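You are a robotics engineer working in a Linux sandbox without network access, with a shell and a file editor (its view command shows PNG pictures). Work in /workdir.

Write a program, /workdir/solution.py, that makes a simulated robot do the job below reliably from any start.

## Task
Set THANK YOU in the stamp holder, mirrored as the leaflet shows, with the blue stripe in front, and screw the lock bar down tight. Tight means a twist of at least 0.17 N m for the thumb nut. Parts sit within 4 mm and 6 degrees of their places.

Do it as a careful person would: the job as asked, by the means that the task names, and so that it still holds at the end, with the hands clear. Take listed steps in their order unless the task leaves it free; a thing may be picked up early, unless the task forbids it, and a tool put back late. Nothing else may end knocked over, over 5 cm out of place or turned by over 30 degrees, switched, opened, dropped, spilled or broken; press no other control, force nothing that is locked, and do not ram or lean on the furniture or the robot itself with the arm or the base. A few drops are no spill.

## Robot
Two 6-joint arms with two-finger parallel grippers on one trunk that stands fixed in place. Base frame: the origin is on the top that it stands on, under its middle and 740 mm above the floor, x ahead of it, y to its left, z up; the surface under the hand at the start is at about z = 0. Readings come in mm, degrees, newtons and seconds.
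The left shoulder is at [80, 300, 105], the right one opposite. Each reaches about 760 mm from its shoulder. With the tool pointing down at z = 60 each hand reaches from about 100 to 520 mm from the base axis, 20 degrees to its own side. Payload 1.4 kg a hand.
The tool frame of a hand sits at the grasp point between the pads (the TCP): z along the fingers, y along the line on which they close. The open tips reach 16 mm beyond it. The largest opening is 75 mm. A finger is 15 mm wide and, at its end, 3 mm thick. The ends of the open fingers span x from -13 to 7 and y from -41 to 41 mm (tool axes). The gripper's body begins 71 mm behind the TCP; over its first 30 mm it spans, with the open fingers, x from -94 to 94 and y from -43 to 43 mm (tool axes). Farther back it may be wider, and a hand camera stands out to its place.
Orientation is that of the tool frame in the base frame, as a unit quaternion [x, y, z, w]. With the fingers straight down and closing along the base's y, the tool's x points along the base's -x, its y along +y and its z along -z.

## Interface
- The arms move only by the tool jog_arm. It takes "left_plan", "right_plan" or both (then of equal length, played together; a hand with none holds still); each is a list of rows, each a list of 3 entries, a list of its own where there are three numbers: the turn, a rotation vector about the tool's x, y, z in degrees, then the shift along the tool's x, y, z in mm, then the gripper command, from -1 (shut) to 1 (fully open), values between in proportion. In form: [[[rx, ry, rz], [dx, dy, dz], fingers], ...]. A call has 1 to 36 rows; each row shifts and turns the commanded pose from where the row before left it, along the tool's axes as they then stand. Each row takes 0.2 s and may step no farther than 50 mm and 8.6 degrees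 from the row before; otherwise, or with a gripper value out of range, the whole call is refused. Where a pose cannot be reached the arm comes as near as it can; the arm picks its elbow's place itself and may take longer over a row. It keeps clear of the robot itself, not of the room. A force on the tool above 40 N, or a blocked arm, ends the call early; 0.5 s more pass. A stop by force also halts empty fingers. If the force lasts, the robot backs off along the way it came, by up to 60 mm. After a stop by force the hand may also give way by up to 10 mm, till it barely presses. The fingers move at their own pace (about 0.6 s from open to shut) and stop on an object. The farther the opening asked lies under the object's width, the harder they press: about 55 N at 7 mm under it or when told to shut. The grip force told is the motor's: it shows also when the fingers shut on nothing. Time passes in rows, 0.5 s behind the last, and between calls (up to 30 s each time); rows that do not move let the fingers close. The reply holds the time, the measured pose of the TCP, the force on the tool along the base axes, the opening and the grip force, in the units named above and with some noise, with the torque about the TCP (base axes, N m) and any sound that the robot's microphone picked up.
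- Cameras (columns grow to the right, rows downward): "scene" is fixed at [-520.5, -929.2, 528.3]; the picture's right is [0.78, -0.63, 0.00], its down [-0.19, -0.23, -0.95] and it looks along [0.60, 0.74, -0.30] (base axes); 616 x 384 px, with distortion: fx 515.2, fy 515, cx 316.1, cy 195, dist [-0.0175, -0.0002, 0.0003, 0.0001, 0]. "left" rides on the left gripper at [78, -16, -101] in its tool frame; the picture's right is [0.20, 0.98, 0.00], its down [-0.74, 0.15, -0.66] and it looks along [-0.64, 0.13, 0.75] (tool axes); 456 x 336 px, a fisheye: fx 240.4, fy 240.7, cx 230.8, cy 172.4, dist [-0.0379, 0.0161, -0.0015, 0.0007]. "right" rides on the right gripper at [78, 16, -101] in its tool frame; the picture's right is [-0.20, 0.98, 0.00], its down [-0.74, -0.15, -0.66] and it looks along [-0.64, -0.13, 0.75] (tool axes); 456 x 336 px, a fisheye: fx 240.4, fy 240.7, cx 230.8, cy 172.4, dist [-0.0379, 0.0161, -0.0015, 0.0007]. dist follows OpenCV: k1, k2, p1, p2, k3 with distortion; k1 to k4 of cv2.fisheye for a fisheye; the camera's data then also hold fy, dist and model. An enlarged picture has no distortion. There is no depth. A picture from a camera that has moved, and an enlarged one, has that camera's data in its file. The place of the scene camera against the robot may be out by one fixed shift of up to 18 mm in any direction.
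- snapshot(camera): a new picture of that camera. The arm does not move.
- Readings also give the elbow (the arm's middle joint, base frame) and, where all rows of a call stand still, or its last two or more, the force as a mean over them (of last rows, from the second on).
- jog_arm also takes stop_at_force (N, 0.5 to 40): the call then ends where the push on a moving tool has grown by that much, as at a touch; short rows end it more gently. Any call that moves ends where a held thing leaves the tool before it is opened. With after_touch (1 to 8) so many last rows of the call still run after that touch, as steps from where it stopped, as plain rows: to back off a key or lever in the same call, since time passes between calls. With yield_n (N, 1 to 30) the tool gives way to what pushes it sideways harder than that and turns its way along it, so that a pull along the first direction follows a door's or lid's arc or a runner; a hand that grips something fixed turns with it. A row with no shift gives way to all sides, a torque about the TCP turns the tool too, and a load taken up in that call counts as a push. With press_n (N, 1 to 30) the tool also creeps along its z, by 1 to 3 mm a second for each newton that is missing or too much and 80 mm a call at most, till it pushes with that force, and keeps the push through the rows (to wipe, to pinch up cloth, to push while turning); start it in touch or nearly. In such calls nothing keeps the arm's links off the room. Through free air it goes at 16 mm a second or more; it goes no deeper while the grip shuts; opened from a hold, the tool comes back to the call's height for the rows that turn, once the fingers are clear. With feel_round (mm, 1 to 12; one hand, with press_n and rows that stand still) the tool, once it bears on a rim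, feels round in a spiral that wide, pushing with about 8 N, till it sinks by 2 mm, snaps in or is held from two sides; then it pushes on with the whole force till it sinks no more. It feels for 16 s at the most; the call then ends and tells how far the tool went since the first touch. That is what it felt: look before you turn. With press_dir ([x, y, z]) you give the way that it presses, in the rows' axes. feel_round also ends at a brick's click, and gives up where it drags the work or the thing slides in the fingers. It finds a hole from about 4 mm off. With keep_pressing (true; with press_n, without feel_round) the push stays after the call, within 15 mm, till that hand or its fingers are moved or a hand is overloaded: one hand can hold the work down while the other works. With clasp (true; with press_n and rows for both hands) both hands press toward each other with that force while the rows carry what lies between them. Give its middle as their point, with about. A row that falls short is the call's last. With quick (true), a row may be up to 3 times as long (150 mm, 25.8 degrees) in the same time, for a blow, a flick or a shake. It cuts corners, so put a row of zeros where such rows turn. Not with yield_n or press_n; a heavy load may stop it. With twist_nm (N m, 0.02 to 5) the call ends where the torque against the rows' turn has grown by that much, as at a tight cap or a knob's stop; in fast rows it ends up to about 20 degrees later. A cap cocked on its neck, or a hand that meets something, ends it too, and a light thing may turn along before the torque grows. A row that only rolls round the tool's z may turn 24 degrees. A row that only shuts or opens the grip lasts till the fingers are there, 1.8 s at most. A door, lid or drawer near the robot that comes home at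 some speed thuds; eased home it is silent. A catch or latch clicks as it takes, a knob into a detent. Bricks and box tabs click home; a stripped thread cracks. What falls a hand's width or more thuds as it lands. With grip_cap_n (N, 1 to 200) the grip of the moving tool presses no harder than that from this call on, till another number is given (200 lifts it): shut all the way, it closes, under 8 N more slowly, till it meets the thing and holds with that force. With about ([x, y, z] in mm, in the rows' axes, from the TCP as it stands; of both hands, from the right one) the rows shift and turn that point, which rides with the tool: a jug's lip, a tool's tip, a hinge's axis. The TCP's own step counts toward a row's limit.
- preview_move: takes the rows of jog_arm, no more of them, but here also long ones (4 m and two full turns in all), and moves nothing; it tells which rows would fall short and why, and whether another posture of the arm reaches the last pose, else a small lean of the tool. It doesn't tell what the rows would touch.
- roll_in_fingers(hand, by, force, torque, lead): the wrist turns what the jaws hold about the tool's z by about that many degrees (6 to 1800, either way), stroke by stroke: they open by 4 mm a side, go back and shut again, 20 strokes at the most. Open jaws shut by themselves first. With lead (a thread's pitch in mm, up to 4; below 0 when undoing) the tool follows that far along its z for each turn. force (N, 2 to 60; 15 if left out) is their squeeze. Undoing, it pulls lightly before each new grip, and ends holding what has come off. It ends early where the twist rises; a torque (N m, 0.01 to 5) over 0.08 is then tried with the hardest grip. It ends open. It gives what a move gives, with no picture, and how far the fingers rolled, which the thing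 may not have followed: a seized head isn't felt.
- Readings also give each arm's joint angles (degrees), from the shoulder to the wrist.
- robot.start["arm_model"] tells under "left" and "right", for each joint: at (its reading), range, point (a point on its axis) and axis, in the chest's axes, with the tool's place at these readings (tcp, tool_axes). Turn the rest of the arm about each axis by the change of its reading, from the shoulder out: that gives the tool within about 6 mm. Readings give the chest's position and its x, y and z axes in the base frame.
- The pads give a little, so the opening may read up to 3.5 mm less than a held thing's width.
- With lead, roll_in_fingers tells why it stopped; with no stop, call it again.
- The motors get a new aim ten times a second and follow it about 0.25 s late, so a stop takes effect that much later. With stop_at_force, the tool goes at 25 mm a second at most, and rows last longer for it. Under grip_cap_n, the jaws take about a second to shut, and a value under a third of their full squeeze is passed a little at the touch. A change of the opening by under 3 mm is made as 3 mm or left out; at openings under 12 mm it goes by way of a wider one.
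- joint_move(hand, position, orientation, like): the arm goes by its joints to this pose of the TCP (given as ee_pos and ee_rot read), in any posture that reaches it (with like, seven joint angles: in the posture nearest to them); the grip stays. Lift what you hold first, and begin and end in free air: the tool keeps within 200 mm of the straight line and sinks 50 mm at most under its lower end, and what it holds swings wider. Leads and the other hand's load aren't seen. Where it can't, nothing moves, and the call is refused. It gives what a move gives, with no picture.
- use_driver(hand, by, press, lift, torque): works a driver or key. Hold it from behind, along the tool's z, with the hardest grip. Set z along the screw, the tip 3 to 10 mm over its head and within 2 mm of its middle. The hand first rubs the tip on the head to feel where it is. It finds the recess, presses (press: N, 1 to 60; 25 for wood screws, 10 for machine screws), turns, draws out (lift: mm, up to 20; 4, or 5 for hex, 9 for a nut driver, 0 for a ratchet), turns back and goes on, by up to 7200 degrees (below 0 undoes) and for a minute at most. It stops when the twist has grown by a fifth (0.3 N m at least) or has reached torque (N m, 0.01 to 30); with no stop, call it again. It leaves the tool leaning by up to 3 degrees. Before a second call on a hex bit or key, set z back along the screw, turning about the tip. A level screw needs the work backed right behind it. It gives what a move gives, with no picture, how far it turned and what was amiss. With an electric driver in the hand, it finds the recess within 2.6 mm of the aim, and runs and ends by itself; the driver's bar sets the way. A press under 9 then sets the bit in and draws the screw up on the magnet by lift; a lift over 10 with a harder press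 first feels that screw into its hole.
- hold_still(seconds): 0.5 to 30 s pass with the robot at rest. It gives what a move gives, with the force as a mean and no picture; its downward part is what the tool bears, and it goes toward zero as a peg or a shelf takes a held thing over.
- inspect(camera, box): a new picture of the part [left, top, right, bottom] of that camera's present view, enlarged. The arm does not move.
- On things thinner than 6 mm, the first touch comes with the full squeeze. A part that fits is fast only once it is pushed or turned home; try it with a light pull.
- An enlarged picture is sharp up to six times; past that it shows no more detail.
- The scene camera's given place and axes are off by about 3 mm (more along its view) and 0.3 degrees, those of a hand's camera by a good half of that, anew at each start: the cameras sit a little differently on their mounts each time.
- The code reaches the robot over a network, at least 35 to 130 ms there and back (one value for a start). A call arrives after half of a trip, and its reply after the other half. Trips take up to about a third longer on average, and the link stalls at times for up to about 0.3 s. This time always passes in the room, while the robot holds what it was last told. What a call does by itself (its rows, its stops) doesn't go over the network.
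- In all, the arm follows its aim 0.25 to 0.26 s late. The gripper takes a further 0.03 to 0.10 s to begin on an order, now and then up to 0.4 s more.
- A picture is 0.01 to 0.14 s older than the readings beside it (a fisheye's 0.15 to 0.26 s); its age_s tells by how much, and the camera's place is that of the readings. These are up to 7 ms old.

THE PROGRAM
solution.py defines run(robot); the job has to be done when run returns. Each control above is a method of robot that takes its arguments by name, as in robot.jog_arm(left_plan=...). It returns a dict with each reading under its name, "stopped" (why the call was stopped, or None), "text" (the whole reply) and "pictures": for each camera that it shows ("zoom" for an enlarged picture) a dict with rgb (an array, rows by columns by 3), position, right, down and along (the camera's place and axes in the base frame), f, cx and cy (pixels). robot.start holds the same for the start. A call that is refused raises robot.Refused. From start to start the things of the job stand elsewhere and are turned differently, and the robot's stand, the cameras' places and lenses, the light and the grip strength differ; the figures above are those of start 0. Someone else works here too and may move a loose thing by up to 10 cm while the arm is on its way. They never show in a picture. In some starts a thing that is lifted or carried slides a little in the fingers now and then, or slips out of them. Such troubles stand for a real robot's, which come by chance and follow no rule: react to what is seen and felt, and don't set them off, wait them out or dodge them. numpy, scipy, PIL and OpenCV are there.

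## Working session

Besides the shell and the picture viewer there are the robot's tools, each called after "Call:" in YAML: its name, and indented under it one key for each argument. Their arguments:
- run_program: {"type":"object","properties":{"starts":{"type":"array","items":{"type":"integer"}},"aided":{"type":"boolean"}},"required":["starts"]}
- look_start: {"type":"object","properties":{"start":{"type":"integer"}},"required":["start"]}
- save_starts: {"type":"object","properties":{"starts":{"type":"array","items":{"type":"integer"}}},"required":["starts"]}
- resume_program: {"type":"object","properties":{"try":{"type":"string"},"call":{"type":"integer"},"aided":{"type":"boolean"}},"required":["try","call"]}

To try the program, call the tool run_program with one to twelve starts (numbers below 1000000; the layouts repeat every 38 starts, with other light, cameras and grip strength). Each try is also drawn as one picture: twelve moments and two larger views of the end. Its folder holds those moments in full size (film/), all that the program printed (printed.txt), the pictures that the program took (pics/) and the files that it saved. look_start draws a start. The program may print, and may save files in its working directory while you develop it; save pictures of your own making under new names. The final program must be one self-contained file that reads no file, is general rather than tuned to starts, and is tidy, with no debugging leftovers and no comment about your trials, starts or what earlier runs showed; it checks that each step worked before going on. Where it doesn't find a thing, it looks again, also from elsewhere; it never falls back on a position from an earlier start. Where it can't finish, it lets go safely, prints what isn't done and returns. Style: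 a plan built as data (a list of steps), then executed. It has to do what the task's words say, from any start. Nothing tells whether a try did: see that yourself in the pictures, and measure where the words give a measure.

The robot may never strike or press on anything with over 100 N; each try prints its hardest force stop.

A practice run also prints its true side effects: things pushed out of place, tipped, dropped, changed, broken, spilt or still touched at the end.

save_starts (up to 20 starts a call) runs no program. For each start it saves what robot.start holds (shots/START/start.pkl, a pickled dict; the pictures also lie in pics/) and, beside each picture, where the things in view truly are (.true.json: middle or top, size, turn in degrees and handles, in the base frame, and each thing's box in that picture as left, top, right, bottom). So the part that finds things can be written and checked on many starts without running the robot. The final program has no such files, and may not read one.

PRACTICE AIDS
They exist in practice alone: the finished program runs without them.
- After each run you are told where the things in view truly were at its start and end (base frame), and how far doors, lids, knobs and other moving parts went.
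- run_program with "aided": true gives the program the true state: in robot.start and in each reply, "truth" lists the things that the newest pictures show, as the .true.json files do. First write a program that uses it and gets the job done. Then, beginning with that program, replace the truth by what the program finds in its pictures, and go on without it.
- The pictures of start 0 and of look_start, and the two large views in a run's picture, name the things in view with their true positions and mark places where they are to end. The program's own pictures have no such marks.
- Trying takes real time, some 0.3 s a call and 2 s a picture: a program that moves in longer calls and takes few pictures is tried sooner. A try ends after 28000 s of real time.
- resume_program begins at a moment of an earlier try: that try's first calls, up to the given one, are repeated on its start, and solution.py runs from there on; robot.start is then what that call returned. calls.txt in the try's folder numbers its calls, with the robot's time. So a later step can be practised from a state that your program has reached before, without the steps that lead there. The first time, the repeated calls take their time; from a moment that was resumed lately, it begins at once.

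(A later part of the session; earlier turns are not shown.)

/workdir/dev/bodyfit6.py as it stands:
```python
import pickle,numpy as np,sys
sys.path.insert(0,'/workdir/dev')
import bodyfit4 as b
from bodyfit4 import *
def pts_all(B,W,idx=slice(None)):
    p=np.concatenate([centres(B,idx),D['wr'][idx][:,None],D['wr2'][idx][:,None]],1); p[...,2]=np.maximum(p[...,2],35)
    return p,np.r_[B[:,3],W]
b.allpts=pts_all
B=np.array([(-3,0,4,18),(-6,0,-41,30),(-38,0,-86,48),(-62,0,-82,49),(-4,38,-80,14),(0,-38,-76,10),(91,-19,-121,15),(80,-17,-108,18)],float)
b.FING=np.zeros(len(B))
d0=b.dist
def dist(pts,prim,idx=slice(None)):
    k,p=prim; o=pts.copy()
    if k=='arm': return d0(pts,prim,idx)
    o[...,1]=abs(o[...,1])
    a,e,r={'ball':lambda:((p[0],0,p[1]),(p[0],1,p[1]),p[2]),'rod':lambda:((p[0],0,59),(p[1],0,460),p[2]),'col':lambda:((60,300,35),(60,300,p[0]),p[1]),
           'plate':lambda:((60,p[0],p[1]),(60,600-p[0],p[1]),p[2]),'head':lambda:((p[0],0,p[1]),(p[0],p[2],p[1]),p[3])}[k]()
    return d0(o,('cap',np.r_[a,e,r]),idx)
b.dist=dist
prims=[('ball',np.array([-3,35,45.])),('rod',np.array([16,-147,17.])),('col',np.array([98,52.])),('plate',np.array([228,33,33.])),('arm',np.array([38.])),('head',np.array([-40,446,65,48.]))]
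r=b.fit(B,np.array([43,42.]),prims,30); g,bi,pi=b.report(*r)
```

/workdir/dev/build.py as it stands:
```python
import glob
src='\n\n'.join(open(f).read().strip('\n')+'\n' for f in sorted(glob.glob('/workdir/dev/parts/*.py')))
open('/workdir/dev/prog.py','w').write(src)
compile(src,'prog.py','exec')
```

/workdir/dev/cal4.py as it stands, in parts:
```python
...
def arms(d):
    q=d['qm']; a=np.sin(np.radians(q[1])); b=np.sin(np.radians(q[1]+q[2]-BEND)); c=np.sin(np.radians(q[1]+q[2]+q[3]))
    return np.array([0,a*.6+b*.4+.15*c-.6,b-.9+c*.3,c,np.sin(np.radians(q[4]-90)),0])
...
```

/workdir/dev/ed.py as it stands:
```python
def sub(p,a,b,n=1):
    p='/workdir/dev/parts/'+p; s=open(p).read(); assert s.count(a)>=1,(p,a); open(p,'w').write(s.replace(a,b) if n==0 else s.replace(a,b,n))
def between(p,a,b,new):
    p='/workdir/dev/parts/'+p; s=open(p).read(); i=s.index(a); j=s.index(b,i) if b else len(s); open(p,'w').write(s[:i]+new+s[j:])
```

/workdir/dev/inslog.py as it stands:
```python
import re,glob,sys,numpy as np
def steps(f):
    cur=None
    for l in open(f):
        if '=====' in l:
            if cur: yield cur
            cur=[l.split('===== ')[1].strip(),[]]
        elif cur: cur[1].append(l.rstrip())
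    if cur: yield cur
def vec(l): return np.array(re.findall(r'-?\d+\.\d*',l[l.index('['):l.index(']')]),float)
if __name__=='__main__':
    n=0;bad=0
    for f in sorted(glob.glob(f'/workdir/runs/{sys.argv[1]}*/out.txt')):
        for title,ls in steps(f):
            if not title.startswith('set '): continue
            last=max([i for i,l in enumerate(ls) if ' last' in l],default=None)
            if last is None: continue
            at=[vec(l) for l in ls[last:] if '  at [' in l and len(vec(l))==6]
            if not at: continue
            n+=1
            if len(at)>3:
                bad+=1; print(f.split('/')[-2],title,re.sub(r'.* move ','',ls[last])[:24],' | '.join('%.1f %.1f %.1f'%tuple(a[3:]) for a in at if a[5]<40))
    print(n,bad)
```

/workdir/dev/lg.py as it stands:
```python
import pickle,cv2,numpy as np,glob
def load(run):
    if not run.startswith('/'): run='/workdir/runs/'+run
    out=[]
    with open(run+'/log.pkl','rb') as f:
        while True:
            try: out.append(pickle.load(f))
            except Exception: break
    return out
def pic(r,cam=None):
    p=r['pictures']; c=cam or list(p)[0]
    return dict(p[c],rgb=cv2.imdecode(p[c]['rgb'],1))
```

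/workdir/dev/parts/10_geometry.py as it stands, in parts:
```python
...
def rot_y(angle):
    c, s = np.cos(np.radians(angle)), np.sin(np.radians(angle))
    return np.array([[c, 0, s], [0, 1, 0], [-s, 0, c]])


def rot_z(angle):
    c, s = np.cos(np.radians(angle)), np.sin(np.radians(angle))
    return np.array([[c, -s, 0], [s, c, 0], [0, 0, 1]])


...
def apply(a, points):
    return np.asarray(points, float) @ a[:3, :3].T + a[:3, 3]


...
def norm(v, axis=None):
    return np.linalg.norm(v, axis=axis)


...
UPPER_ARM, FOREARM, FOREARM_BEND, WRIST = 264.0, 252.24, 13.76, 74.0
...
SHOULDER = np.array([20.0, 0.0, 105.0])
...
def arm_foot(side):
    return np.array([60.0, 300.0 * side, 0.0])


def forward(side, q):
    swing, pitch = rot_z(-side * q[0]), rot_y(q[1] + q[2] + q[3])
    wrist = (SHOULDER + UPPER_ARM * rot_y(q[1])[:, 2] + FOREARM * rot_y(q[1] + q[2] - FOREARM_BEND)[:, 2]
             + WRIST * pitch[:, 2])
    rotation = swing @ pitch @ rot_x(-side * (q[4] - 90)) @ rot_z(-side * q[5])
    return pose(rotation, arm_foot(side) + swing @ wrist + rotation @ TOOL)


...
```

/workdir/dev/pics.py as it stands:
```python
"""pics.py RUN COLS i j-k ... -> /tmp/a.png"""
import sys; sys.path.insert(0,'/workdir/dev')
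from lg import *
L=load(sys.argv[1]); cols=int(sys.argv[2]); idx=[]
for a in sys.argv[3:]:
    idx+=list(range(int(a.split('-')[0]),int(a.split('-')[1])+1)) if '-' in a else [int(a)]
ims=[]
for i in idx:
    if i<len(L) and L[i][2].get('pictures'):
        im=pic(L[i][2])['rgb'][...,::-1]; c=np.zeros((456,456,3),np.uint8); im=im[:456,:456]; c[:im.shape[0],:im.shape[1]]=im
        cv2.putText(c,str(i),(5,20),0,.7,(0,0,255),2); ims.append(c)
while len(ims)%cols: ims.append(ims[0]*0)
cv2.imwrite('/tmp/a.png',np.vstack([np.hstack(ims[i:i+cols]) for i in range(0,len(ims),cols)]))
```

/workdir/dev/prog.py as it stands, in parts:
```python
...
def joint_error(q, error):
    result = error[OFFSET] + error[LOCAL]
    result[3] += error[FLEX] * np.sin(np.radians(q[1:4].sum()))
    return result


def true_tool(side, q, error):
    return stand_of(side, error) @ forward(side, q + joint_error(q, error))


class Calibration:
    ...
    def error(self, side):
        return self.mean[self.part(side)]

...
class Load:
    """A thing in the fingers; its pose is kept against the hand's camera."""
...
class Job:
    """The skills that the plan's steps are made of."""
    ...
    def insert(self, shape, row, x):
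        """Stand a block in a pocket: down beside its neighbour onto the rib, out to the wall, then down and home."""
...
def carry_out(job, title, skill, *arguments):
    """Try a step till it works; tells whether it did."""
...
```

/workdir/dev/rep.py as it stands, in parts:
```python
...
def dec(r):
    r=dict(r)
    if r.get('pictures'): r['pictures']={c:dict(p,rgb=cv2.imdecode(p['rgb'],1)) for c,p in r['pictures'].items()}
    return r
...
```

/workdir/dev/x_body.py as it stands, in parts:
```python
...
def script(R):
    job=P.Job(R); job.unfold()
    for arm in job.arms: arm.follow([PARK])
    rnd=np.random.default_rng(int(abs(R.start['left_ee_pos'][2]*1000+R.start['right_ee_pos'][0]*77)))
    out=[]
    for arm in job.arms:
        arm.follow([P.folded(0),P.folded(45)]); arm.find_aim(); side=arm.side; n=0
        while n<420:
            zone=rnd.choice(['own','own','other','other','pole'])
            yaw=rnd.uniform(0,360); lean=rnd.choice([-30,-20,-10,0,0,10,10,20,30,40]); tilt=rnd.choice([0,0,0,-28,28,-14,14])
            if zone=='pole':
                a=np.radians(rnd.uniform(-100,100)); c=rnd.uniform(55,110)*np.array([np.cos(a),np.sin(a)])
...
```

```bash
cd /workdir; awk '/===== set K/{f=1} f' runs/033_start9/out.txt | cut -c1-170 | grep -v "  holder\|blocks" | head -60; awk '/===== set the left heart/{f=1} f' runs/033_start39/out.txt | cut -c1-170 | head -30
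```

```text
 272  398 ===== set K
 272  398 move K left turn 0 lean 10 (338 185 64) -> (293 53 -96) effort 0.0 last
 279  410   measure 0.54 1.00 s1.8 [-0.2 -1.  -0.   0.4 -0.1  0.1]
 282  422  took w23.1 [ 0.2 -0.  -0.1  0.3  0.1  0.3]
 287  431   load 0.44 0.69 s0.0 [ 0.5  0.9  0.2 -1.3  0.6  0.5] [ 0.1  0.4 -0.  -0.6  0.6 -0. ]
 290  435   at [ -0.6   0.6   0.4 -45.2  16.   49.4]
 291  435   load 0.42 0.73 s0.0 [ 0.3  4.7  0.8 -3.7 -0.4  1.5] [ 0.2  5.1  0.2 -4.   0.3  1.2]
 293  441   at [ -0.1   0.2   0.2 -46.1  19.   27.1]
 295  451   at [ -0.6   1.1   0.4 -43.9  17.7  18.9]
 296  456   at [  0.5  -0.1   0.5 -45.2  22.8  55.9]
 297  456   load 0.42 0.73 s0.0 [-1.3 -1.6 -1.1 -3.3 -1.7  2.9] [-0.3  3.4 -0.1 -6.7 -1.   3.8]
set K: it has shifted in the fingers
 297  456 RECOVER
 303  465   load 0.47 0.69 s0.0 [ 0.  -0.1  0.1  5.2  1.4 -3.5] [-0.3  3.4 -0.1 -2.5  0.   0.8]
 306  473   at [334.5 125.1   1. ]
 308  476 move K left turn 0 lean 10 (335 125 0) -> (293 53 -97) effort 0.0 last
 314  480   measure 0.50 1.00 s1.8 [-0.2 -0.8 -0.2  1.3  0.2 -0.8]
 316  488  took w22.9 [-0.1 -0.3 -0.1  0.8 -0.  -0.6]
 321  496   load 0.44 0.68 s0.0 [ 0.7  0.8  0.1 -0.4  0.7  0.3] [ 0.2  0.4 -0.  -0.1  0.7  0.1]
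 324  500   at [ -0.3   0.3   0.5 -44.2  17.4  50.8]
 325  500   load 0.40 0.69 s0.0 [ 0.2  0.3  0.  -1.4 -0.3  1.3] [ 0.2  0.5 -0.1 -0.5  0.6  0.5]
 327  506   at [ -0.1   0.2   0.3 -45.6  18.6  28.1]
 329  516   at [ -0.1   0.2   0.2 -40.1  20.3  18. ]
 330  521   at [  0.1   0.    0.5 -44.3  21.6  53.4]
 331  521   load 0.45 0.71 s0.0 [-0.2  1.7 -0.2 -3.1 -0.9  1.9] [ 0.1  2.1 -0.1 -3.  -0.1  1.9]
 334  524   at [ -0.3   0.6   0.2 -44.3  18.7  50.6]
 335  524   load 0.44 0.68 s0.0 [-0.  -0.9 -0.2  1.7  0.5 -0.9] [ 0.1  1.6 -0.2 -2.3  0.1  1.6]
 337  530   at [ -0.2   0.3   0.3 -47.4  17.9  27.9]
 339  540   at [ -0.3   0.4   0.4 -42.5  18.2  18.9]
 340  545   at [  0.4  -0.1   0.4 -44.2  19.3  55.9]
 341  545   load 0.43 0.68 s0.0 [ 0.5 -0.8  0.7  1.5  0.5 -0.9] [ 0.2  1.4 -0.1 -1.8  0.3  1.3]
 345  549   at [ -0.1   0.2   0.1 -42.6  18.6  51.1]
 346  549   load 0.44 0.68 s0.0 [-0.2 -0.3 -0.4  0.5  0.1 -0.3] [ 0.2  1.3 -0.1 -1.7  0.3  1.3]
 348  555   at [  0.    0.1   0.1 -44.3  17.9  29. ]
 350  564   at [  0.    0.3   0.3 -41.9  19.6  18.7]
 351  570   at [  0.1   0.1  -0.1 -42.   20.7  54.6]
 352  570   load 0.44 0.70 s0.0 [-0.   0.1 -0.1 -0.5 -0.2  0.4] [ 0.2  1.3 -0.2 -1.8  0.3  1.3]
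 355  573   at [ -0.3   0.3   0.2 -46.   18.5  51.1]
 356  573   load 0.43 0.70 s0.0 [ 0.9 -3.1  1.1  0.5  0.3  1.5] [ 0.4 -1.7  0.1 -1.2  0.5  2.8]
 358  579   at [ -0.1   0.4   0.2 -47.2  18.1  27.5]
 360  589   at [ -0.3   0.6   0.2 -41.8  18.8  20.6]
 361  594   at [  0.3  -0.2   0.5 -45.7  21.   56.2]
set K: it does not go in
 361  594 RECOVER
 367  602   load 0.51 0.67 s0.0 [ 0.9  3.5  0.6  3.6  1.2 -5.2] [ 0.5  1.7  0.   1.8  1.2 -1.7]
 370  610   at [334.9 126.   -1.5]
 373  615 move K left turn 0 lean 10 (335 126 0) -> (293 53 -97) effort 0.0 last
 380  621   measure 0.49 1.00 s1.7 [-0.2  1.1  0.8 -1.3 -0.3  0.6]
 382  630  took w23.1 [-0.2 -0.1  0.1 -0.1 -0.1 -0.2]
 387  637   load 0.44 0.68 s0.0 [ 0.6  1.   0.5 -0.   0.6  0.5] [0.1 0.6 0.1 0.2 0.6 0.3]
 390  641   at [ -0.4   0.5   0.3 -46.4  15.8  51.2]
 391  641   load 0.39 0.72 s0.0 [ 1.3  0.9  1.3 -1.7 -0.   1.1] [ 0.1  0.8 -0.1  0.   0.5  0.4]
 394  649   at [ -0.2   0.1  -0.1 -41.1  19.4  27.8]
 396  658   at [ -0.1   0.4   0.1 -41.   19.6  17.9]
 397  663   at [  0.2  -0.    0.1 -44.6  21.   54.3]
 398  663   load 0.45 0.71 s0.0 [-0.2  1.5 -0.2 -2.8 -0.8  1.7] [ 0.   1.2 -0.2 -0.7  0.2  0.7]
 401  666   at [ -0.    0.2  -0.1 -46.2  18.   52.6]
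 402  666   load 0.46 0.68 s0.0 [-0.1 -0.  -0.7  0.3  0.1 -0.1] [ 0.   1.2 -0.3 -0.6  0.3  0.7]
 404  672   at [  0.1   0.2  -0.  -44.7  19.9  29.6]
 406  682   at [ -0.4   0.5   0.1 -41.6  20.   18.3]
 628 1161 ===== set the left heart
 628 1161 move heart left turn 180 lean 20 (472 210 139) -> (285 50 180) effort 0.8 DETOUR
 639 1177   measure 0.59 1.00 s1.0 [ 0.1 -0.5  0.5  0.8  0.3  0.6]
 642 1186  took w23.0 [0.1 0.2 0.2 0.1 0.  0.1]
 648 1194   load 0.60 0.70 s0.0 [ 0.3  0.2 -0.1 -1.8 -0.4 -0.4] [ 0.1  0.1  0.  -1.1 -0.3  0.2]
 651 1202   at [  0.2   0.  -83.4 -15.4 -85.4   0.9]
 653 1205 move heart right turn 180 lean 10 (285 49 -180) -> (352 65 -97) effort 0.8 last
 664 1220   measure 0.55 1.00 s1.6 [ 0.2  0.9  0.2 -0.4 -0.4  0.4]
 666 1228  took w23.0 [ 0.1 -0.   0.  -0.2  0.   0.2]
 671 1236   load 0.61 0.72 s0.0 [ 0.8  0.5 -0.2 -2.2  0.4 -1.4] [ 0.2  0.4 -0.  -1.3  0.2 -0.4]
 672 1236   holder 0.51 0.56 s0.9 [-0.2 -0.3  0.   0.5  0.1  0.1]
 673 1236  blocks U -23.5 u[-24 -22 29 y0 t0]
set the left heart: out of reach
 673 1236 RECOVER
 678 1242   load 0.50 0.73 s0.0 [ 1.1  0.2 -0.5 -0.4  0.4 -0.5] [ 0.4  0.4 -0.1 -1.5  0.3 -0.6]
 682 1251   at [  0.1  -0.  -83.4 -15.3 -85.9  -0.5]
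 685 1256 move heart right turn 180 lean 10 (285 49 -180) -> (352 65 -97) effort 0.8 last
 692 1263   measure 0.54 1.00 s1.4 [ 0.1  0.8  0.  -0.4 -0.2  0.7]
 695 1274  took w23.0 [-0.1 -0.2 -0.  -0.3 -0.  -0.8]
 700 1282   load 0.58 0.75 s0.0 [ 0.7  0.5 -0.1 -1.2  0.4 -1.4] [ 0.2  0.3 -0.  -0.6  0.2 -0.7]
 701 1282   holder 0.49 0.57 s0.9 [-0.1 -0.3  0.   0.5  0.2  0.1]
 702 1282  blocks U -23.5 u[-24 -22 29 y0 t0]
set the left heart: out of reach
 702 1282 RECOVER
 707 1288   load 0.50 0.74 s0.0 [ 1.1  0.3 -0.6 -0.   0.3  0. ] [ 0.4  0.5 -0.  -0.6  0.3 -0.7]
 710 1296   at [ -0.3   0.2 -83.6 -16.7 -85.    0.4]
 713 1301 move heart right turn 180 lean 10 (286 50 180) -> (352 65 -97) effort 0.8 last
 720 1307   measure 0.54 1.00 s1.5 [ 0.1  0.8  0.1 -0.8 -0.1  0.7]
 722 1315  took w23.0 [ 0.1  0.   0.1 -0.8  0.  -0.6]
 727 1322   load 0.61 0.74 s0.0 [ 0.7  0.5 -0.3 -1.6  0.4 -1.6] [ 0.2  0.3 -0.1 -0.8  0.2 -0.7]
```

```bash
cd /workdir; cat dev/rep.py; python dev/pics.py 033_start9 3 287 291 331 292 341 356
```

```text
"""replay a logged run through prog up to a call, to get the job state"""
import sys,io,contextlib; sys.path.insert(0,'/workdir/dev')
from lg import *
import prog as P
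np.set_printoptions(precision=2,suppress=True,linewidth=200)
class Stop(BaseException): pass
def dec(r):
    r=dict(r)
    if r.get('pictures'): r['pictures']={c:dict(p,rgb=cv2.imdecode(p['rgb'],1)) for c,p in r['pictures'].items()}
    return r
def view(L,i,arm=None,cal=None):
    """stand-alone view with nominal calibration"""
    class R: start=dec(L[0][2])
    cam=L[i][1]['camera']; a=P.Arm(R,cam,cal or P.Calibration())
    j=max(k for k in range(i) if cam+'_gripper_width' in L[k][2]); a.width=L[j][2][cam+'_gripper_width']
    return a.view_of(pic(L[i][2])),a
def draw(v,place,pts,im,col,k=1):
    for p in v.pixels(P.apply(place,pts)): cv2.circle(im,tuple(((p+.5)*k*8).astype(int)),6,col,-1,cv2.LINE_AA,3)
```

View /tmp/a.png

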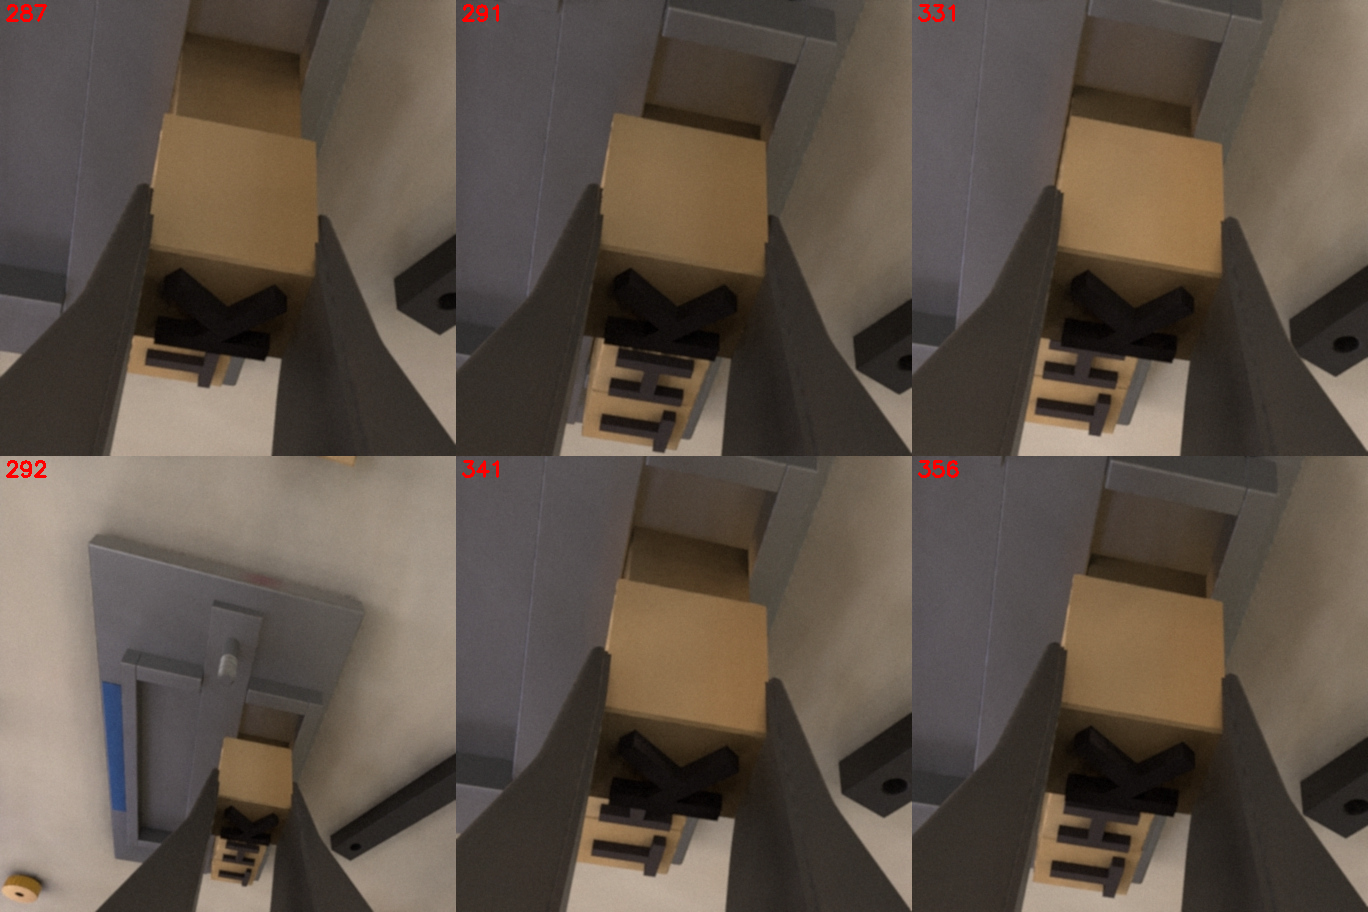

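```bash
cd /workdir; awk '/===== put the lock bar on/{f=1} /===== put the left nut/{f=0} f' runs/033_start28/out.txt | cut -c1-150 | grep -v "  holder\|blocks" | tail -52; for s in 22 3 30; do awk '/===== put the lock bar on/{f=1} /===== put the right nut/{f=0} f' runs/033_start$s/out.txt | cut -c1-150 | grep "  at\|rubbed\|pressed" | tail -7; echo; done
```

```text
 526  872 ===== put the lock bar on
 526  872 move bar left turn 0 lean 10 (384 227 30) -> (335 479 -72) effort 0.3 last
 534  879   measure 0.62 1.00 s1.2 [ 1.4 -1.  -0.1 -0.   0.3 -1. ]
 536  888  took w16.3 [-0.1 -0.  -0.  -0.2 -0.   0.4]
 541  896   load 0.48 0.72 s0.0 [ 0.5 -0.6 -0.3  3.1 -0.2 -1.7] [ 0.  -0.1 -0.2  1.2 -0.4  0.5]
 543  902   at [-0.2  0.1  0.1 -0.5 -0.4 44.6]
 544  905   at [-0.1 -0.  -0.1  0.4 -0.9 36. ]
 544  905   rubbed tcp z 58.1 TRUE bar[0 -3 65 y-179 t1]
 545  909   at [ 0.2  0.2 -0.2 -0.8  0.4 35.1]
 546  909   load 0.52 0.72 s0.0 [ 3.3 -0.2  0.2 -0.4  0.3 -0.8] [ 0.1 -0.3 -0.2  0.9 -0.3 -0. ]
 548  912 ===== press the lock bar down
 557  959   rubbed tcp z 57.5 TRUE bar[-1 -0 41 y180 t1]
press the lock bar down: it does not go down
 560  963 RECOVER
 573 1015   rubbed tcp z 57.1 TRUE bar[-1 -0 41 y180 t1]
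press the lock bar down: it does not go down
 575 1019 RECOVER
 586 1067   rubbed tcp z 57.2 TRUE bar[-1 -0 41 y180 t1]
press the lock bar down: it does not go down
 589 1071 RECOVER
 603 1125   rubbed tcp z 57.2 TRUE bar[-1 -0 41 y180 t1]
press the lock bar down: it does not go down
 605 1129 RECOVER
 609 1134 ===== put the right nut on
 609 1134 move nut left turn 0 lean 0 (337 302 -0) -> (357 413 -72) effort 0.0 last
 615 1141 NOT THERE nut
 615 1141 move nut left turn 0 lean 0 (199 369 90) -> (357 413 -72) effort 0.0 last
 621 1148   measure 0.74 1.00 s0.5 [ 0.3 -0.1  0.  -0.4  0.2  0.9]
 623 1157  took w23.2 [-0.1 -0.1  0.1  0.1 -0.  -0.1]
 629 1168   load 0.72 0.78 s0.0 [ 0.3 -0.6  0.   1.7 -0.5  0.9] [ 0.   0.   0.   1.4 -0.5  1.1]
 631 1168   part Stud 0.64 1.00 s0.8 [ 0.  -0.   0.   0.9  0.6 -1. ] True TRUE nut[81 2 70 y-41 t1]
 632 1175   at [-0.3 -0.2  0.1 70.7 -1.3 42.7]
 633 1178   at [-0.  -0.1  0.1 69.8 -0.4 44.3]
 634 1182   at [ 0.3  0.1  0.3 69.5  0.2 42.2]
 635 1189   at [ 0.2  0.7  0.3 68.  -0.  42.2]
 637 1199   at [ 0.8  0.9  0.1 68.2  1.1 42.6]
 639 1212   at [ 0.9  1.1  0.3 68.9  1.5 42.3]
 639 1212   rubbed tcp z 62.9 TRUE nut[81 2 70 y-41 t1]
 641 1218   at [ 1.1  1.1 -0.  69.   1.8 42.2]
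 643 1222   at [ 0.1 -0.4 -0.  73.   1.5 59.2]
 646 1224   load 0.72 0.78 s0.0 [ 0.3 -0.9  0.   0.4  0.  -0.2] [ 0.  -0.  -0.   1.5 -0.5  1.1]
 648 1224   part Stud 0.76 1.00 s0.7 [-0.1  0.  -0.  -1.4 -0.1  3.5] True TRUE nut[80 -0 66 y-41 t0]
 649 1230   at [-0.1 -0.1  0.2 69.9 -0.9 44.5]
 652 1242   at [-0.1 -0.1 -0.  69.7 -1.2 36.1]
 652 1242   rubbed tcp z 56.6 TRUE nut[80 -0 66 y-41 t0]
 653 1245   at [ 0.2 -0.1 -0.  69.6 -1.2 36.3]
 654 1245   load 0.72 0.78 s0.0 [ 0.1 -0.8 -0.   0.2  0.  -0.1] [ 0.  -0.1 -0.   1.5 -0.5  1.1]
 657 1248   part Nut 0.73 1.00 s0.5 [ 0.  -0.   0.  -0.5 -0.4  0.7] True TRUE nut[70 0 42 y-42 t0]
 532  894   at [-0.2  0.2  0.  -0.3 -0.3 42.9]
 533  898   at [-0.2  0.2 -0.1 -0.6 -0.6 43.9]
 534  902   at [ 0.7 -0.2  0.1 -0.4  1.9 42.5]
 535  908   at [ 0.1 -0.   0.1  1.5  0.7 35.2]
 535  908   rubbed tcp z 59.7 TRUE bar[1 -2 64 y180 t0]
 536  911   at [ 0.3 -0.2  0.   0.8  1.  34.2]
 541  922   rubbed tcp z 46.7 TRUE bar[-0 -1 40 y180 t1]

1206 1514   at [386.8 175.7   0.4]
1227 1548   at [-0.3  0.2 -0.  -1.4 -1.7 44.6]
1230 1557   at [ 0.1  0.1 -0.2  0.7 -0.1 37.2]
1230 1557   rubbed tcp z 59.2 TRUE bar[5 -6 68 y178 t1]
1231 1560   at [ 0.5 -0.2 -0.3  0.5  0.3 36.2]
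1236 1572   rubbed tcp z 46.3 TRUE bar[1 -0 42 y180 t1]

 701 1191   at [-0.1 -0.2 -0.1  1.9 -0.3 45. ]
 704 1202   at [ 0.   0.3  0.2 -0.3 -0.3 40. ]
 705 1208   at [-0.  -0.  -0.  -0.  -0.3 33.5]
 705 1208   rubbed tcp z 58.3 TRUE bar[1 -3 71 y0 t0]
 706 1211   at [ 0.  -0.1  0.1 -0.  -0.8 33.2]
 711 1222   rubbed tcp z 45.6 TRUE bar[1 -1 41 y0 t0]
```

```bash
cd /workdir; cp -r dev/parts dev/parts_033
cat > /tmp/e1.py <<'EOF'
import sys; sys.path.insert(0,'/workdir/dev')
from ed import *
between('10_geometry.py','# Balls (middle','def tool_down','''# Balls (middle and radius) round the left hand and its camera, in the tool's axes.
HAND_BALLS = np.array([(-4, 0, 4, 15), (-6, 0, -40, 26), (-38, 0, -85, 44), (-63, 0, -81, 46), (-6, 35, -82, 14),
                       (0, -37, -76, 7), (90, -20, -122, 12), (78, -17, -109, 16)])
WRIST_RADIUS, ARM_RADIUS = 56, 42
# Rods (both ends and radius) round the left half of the trunk: the camera's pole, foot and head, and an arm's base.
TRUNK_RODS = np.array([(17, 0, 59, -145, 0, 460, 19), (-1, 0, 0, -1, 0, 39, 46), (-39, 0, 434, -39, 68, 434, 24),
                       (60, 300, 0, 60, 300, 92, 42), (60, 229, 34, 60, 371, 34, 40)])


def gap_to_robot(side, q):
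    """About how far a hand is from where the robot will not let it go: the trunk and its own upper arm."""
    tool, swing = forward(side, q), rot_z(-side * q[0])
    shoulder = arm_foot(side) + swing @ SHOULDER
    elbow = shoulder + UPPER_ARM * swing @ rot_y(q[1])[:, 2]
    wrist = elbow + FOREARM * swing @ rot_y(q[1] + q[2] - FOREARM_BEND)[:, 2]
    balls = np.vstack([apply(tool, HAND_BALLS[:, :3] * (1, side, 1)), wrist])
    balls[:, 2] = np.maximum(balls[:, 2], 35)
    rods = np.vstack([TRUNK_RODS, TRUNK_RODS * (1, -1, 1, 1, -1, 1, 1), np.r_[shoulder, elbow, ARM_RADIUS]])
    offsets, runs = balls[:, None] - rods[:, :3], rods[:, 3:6] - rods[:, :3]
    along = np.clip((offsets * runs).sum(2) / (runs * runs).sum(1), 0, 1)
    return (norm(offsets - along[..., None] * runs, 2) - rods[:, 6] - np.r_[HAND_BALLS[:, 3], WRIST_RADIUS][:, None]).min()


''')
EOF
python /tmp/e1.py; cat dev/x_probe.py; cat runs/034_start7/out.txt | grep -v "stops so far: [0-9]*, the hardest at [0-9]* N$" | cut -c1-200 | head -40
```

```text
import numpy as np,contextlib
import prog as P
def script(R):
    job=P.Job(R); job.unfold(); job.survey(); job.calibrate()
    L,Rr=job.arms
    pts=[(L,x,y) for x,y in [(60,215),(60,200),(60,190),(60,180),(60,170),(60,160),(60,150),(60,140),(80,200),(90,200),(100,200),(110,200),(120,200),(30,200),(15,200),(0,200),(85,175),(35,175),(95,165)]]
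    pts+=[(Rr,x,y) for x,y in [(60,190),(60,170),(90,200),(110,200)]]+[(L,x,y) for x,y in [(60,400),(60,420),(60,440),(100,400)]]
    for arm,x,y in pts:
        try:
            arm.opening=0
            az=np.degrees(np.arctan2(y-300*arm.side,x-60))
            done=False
            for roll,lean in ((180-75,0),(0,0),(60,0),(-60,0),(0,-10),(0,20)):
                def T(z): return P.tool_down(x,y,z,az+roll,lean)@P.shift(0,0,-16)
                q=[arm.joints_for(T(z)) for z in (70,5)]
                if min(map(P.joint_room,q))<2: continue
                try: job.travel(arm,q[0])
                except P.Blocked: continue
                arm.ease(T(66),fading=3)
                f0=np.array(arm.reply[arm.name+'_force'])
                for z in np.arange(62,-6,-4):
                    try: arm.drag([arm.joints_for(T(z))])
                    except P.Interrupted as e: print('   int',e); break
                    tip=P.apply(arm.tool,(0,0,16)); f=np.array(arm.reply[arm.name+'_force'])
                    if tip[2]-z>7 or f[2]>16: break
                print('PROBE',arm.name,(x,y),'tip',tip,'cmd',z,'F',f,'read',P.apply(P.forward(arm.side,arm.q),(0,0,16)),roll,lean); done=True
                job.rise(arm); break
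            if not done: print('PROBE none',x,y)
        except (P.Trouble,R.Refused) as e: print('PROBE trouble',x,y,e)
  29   38   find_holder left 0.64 0.97 s1.3 [ 1.9 -0.9 -0.2 -1.5 -2.3  7.7] (340 -3 -96)
  38   45   find_holder left 0.66 1.00 s2.6 [-0.3  0.4  0.  -2.7 -1.   2.5] (341 -1 -97)
  45   51   find_holder left 0.67 1.00 s2.3 [-0.2  0.3  0.  -1.8 -1.4  1.1] (340 -1 -97)
  87   97   find_holder right 0.71 0.87 s2.2 [-2.  -0.7 -0.3  0.8 -0.4  0.4] (341 -3 -97)
  93  102   find_holder right 0.51 1.00 s3.0 [-0.9  0.4 -0.1  4.3  1.3  4.4] (341 -4 -97)
 100  108   find_holder right 0.59 1.00 s1.7 [-0.3  0.   0.2  4.3  0.9  2.5] (341 -4 -97)
 112  122 holder (341 -4 -97) A(194 221 159)1.3 U(231 301 163)1.3 N(311 155 165)1.4 V(323 261 -89)2.1 E(325 -247 -87)1.8 heart(261 148 102)1.2 K(240 -13 14)2.1 Y(143 -51 149)2.2 nut(237 46 -0)1.9 hear
 116  127   holder 0.64 0.99 s1.8 [ 0.3  0.7 -0.  -2.8  0.4  0.4]
 120  132   holder 0.69 0.96 s1.6 [ 0.4  0.4  0.2 -0.7 -0.1  0.1]
 124  139   holder 0.51 0.93 s1.9 [-0.2  0.3 -0.  -0.8  1.3  1.1]
 131  152   holder 0.65 0.99 s2.5 [ 0.7 -0.4  0.1  2.9  0.5  2.9]
 135  156   holder 0.58 0.94 s2.4 [-0.   0.3 -0.2  1.8  1.5  0.2]
 139  163   holder 0.66 0.96 s1.7 [ 0.  -0.3 -0.1  0.2 -1.3 -0.2]
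 141  164   blocked 27 30
 143  165   blocked 28 30
 144  165   blocked 27 30
 145  165   blocked 26 30
 146  165   blocked 28 30
 147  165   blocked 23 30
 148  165   blocked 27 30
 149  165   blocked 26 30
 151  167   blocked 27 30
 152  167   blocked 19 30
 153  167   blocked 23 30
 155  169   blocked 28 30
 156  169   blocked 19 30
 157  169   blocked 23 30
 159  170   blocked 29 30
 160  170   blocked 28 30
 161  170   blocked 27 30
 162  170   blocked 29 30
 163  170   blocked 26 30
 164  170   blocked 28 30
 165  170   blocked 27 30
 167  172   blocked 27 30
 168  172   blocked 26 30
 169  172   blocked 27 30
 170  172   blocked 24 30
 171  172   blocked 26 30
 172  172   blocked 19 30
```

```bash
cd /workdir; cp dev/prog.py dev/prog033.py; python dev/build.py; cat > dev/replay.py <<'EOF'
"""feed a logged run to a program version; gives the job at a call"""
import sys,io,contextlib; sys.path.insert(0,'/workdir/dev')
from lg import *
from rep import dec
class Stop(BaseException): pass
class Fake:
    class Refused(Exception): pass
    def __init__(s,L,upto): s.L=L; s.n=0; s.upto=upto; s.start=dec(L[0][2])
    def __getattr__(s,name):
        def f(**k):
            s.n+=1
            if s.n>s.upto: raise Stop()
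            if s.L[s.n][0]!=name: print('diverged',s.n,name,s.L[s.n][0]); raise Stop()
            return dec(s.L[s.n][2])
        return f
def replay(P,L,upto):
    R=Fake(L,upto); job=P.Job(R)
    try:
        for step in P.PLAN: P.carry_out(job,*step)
    except Stop: pass
    return job,R
EOF
cat > /tmp/t.py <<'EOF'
import sys; sys.path.insert(0,'/workdir/dev')
from replay import *
import prog033 as O, prog as P
L=load('033_start34'); job,R=replay(O,L,145)
a=job.arms[0]; e=job.calibration.error(1); print('err',e[:12])
for i in range(215,400):
    r=L[i][2]
    if L[i][0]=='jog_arm' and (r['stopped'] or 'out of reach' in r['text'] or (i<300 and r['left_ee_pos'][2]<60)):
        q=np.delete(r['left_joint angles'],2); t=P.true_tool(1,q,e); t0=P.forward(1,q+P.joint_error(q,e))
        print(i,(r['stopped'] or '')[:20],'tcp',t[:3,3],'armframe',t0[:3,3],'x',t0[:3,0],'z',t0[:3,2],'gap read %.0f true %.0f'%(P.gap_to_robot(1,q),P.gap_to_robot(1,q+P.joint_error(q,e))),'F',r['left_force'],'w',r['left_gripper_width'])
EOF
python /tmp/t.py; grep "did not get round\|out of reach" runs/033_start34/out.txt | cut -c1-100 | sort | uniq -c
```

```text
diverged 17 jog_arm inspect
err [ 0.02  1.5  -0.13  2.04  1.21 -2.28  0.25 -1.49 -0.    2.95 -0.02 -1.94]
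221 stopped in row 26 (l tcp [ 40.68 176.01  69.65] armframe [ 39.61 176.35  72.7 ] x [-0.25  0.97 -0.02] z [-0.02 -0.02 -1.  ] gap read 25 true 14 F [-0.3, -2.3, 5.0] w 32.9
242 stopped in row 25 (l tcp [ 41.22 174.09  71.07] armframe [ 40.19 174.44  74.12] x [ 0.97  0.25 -0.04] z [-0.03 -0.05 -1.  ] gap read 24 true 16 F [-0.6, 0.2, 7.1] w 37.1
      2 set T: the fingers did not get round itTraceback (most recent call last):
  File "/tmp/t.py", line 7, in <module>
    r=L[i][2]
      ~^^^
IndexError: list index out of range
```

```bash
cd /workdir; df -h . | tail -1; du -sh runs; ls runs/033_start34; ls runs/033_start34/pics | wc -l; ls runs/033_start34/pics | head -12; python - <<'EOF'
import sys; sys.path.insert(0,'dev')
import lg
L=lg.load('033_start34'); print([(i,l[0]) for i,l in enumerate(L[:14])], sum(1 for l in L if l[0] in('snapshot','inspect')))
EOF
```

```text
/dev/vda        252G  7.6G   74G  10% /
5.6G	runs
calls.txt
film
film.png
log.pkl
out.txt
pics
printed.txt
solution.py
192
000_left.json
000_left.png
000_right.json
000_right.png
000_scene.json
000_scene.png
010_left.json
010_left.png
012_left.json
012_left.png
013_zoom.json
013_zoom.png
[(0, 'start'), (1, 'joint_move'), (2, 'jog_arm'), (3, 'jog_arm'), (4, 'joint_move'), (5, 'jog_arm'), (6, 'jog_arm'), (7, 'jog_arm'), (8, 'snapshot'), (9, 'jog_arm'), (10, 'snapshot'), (11, 'inspect'), (12, 'inspect'), (13, 'jog_arm')] 93
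```

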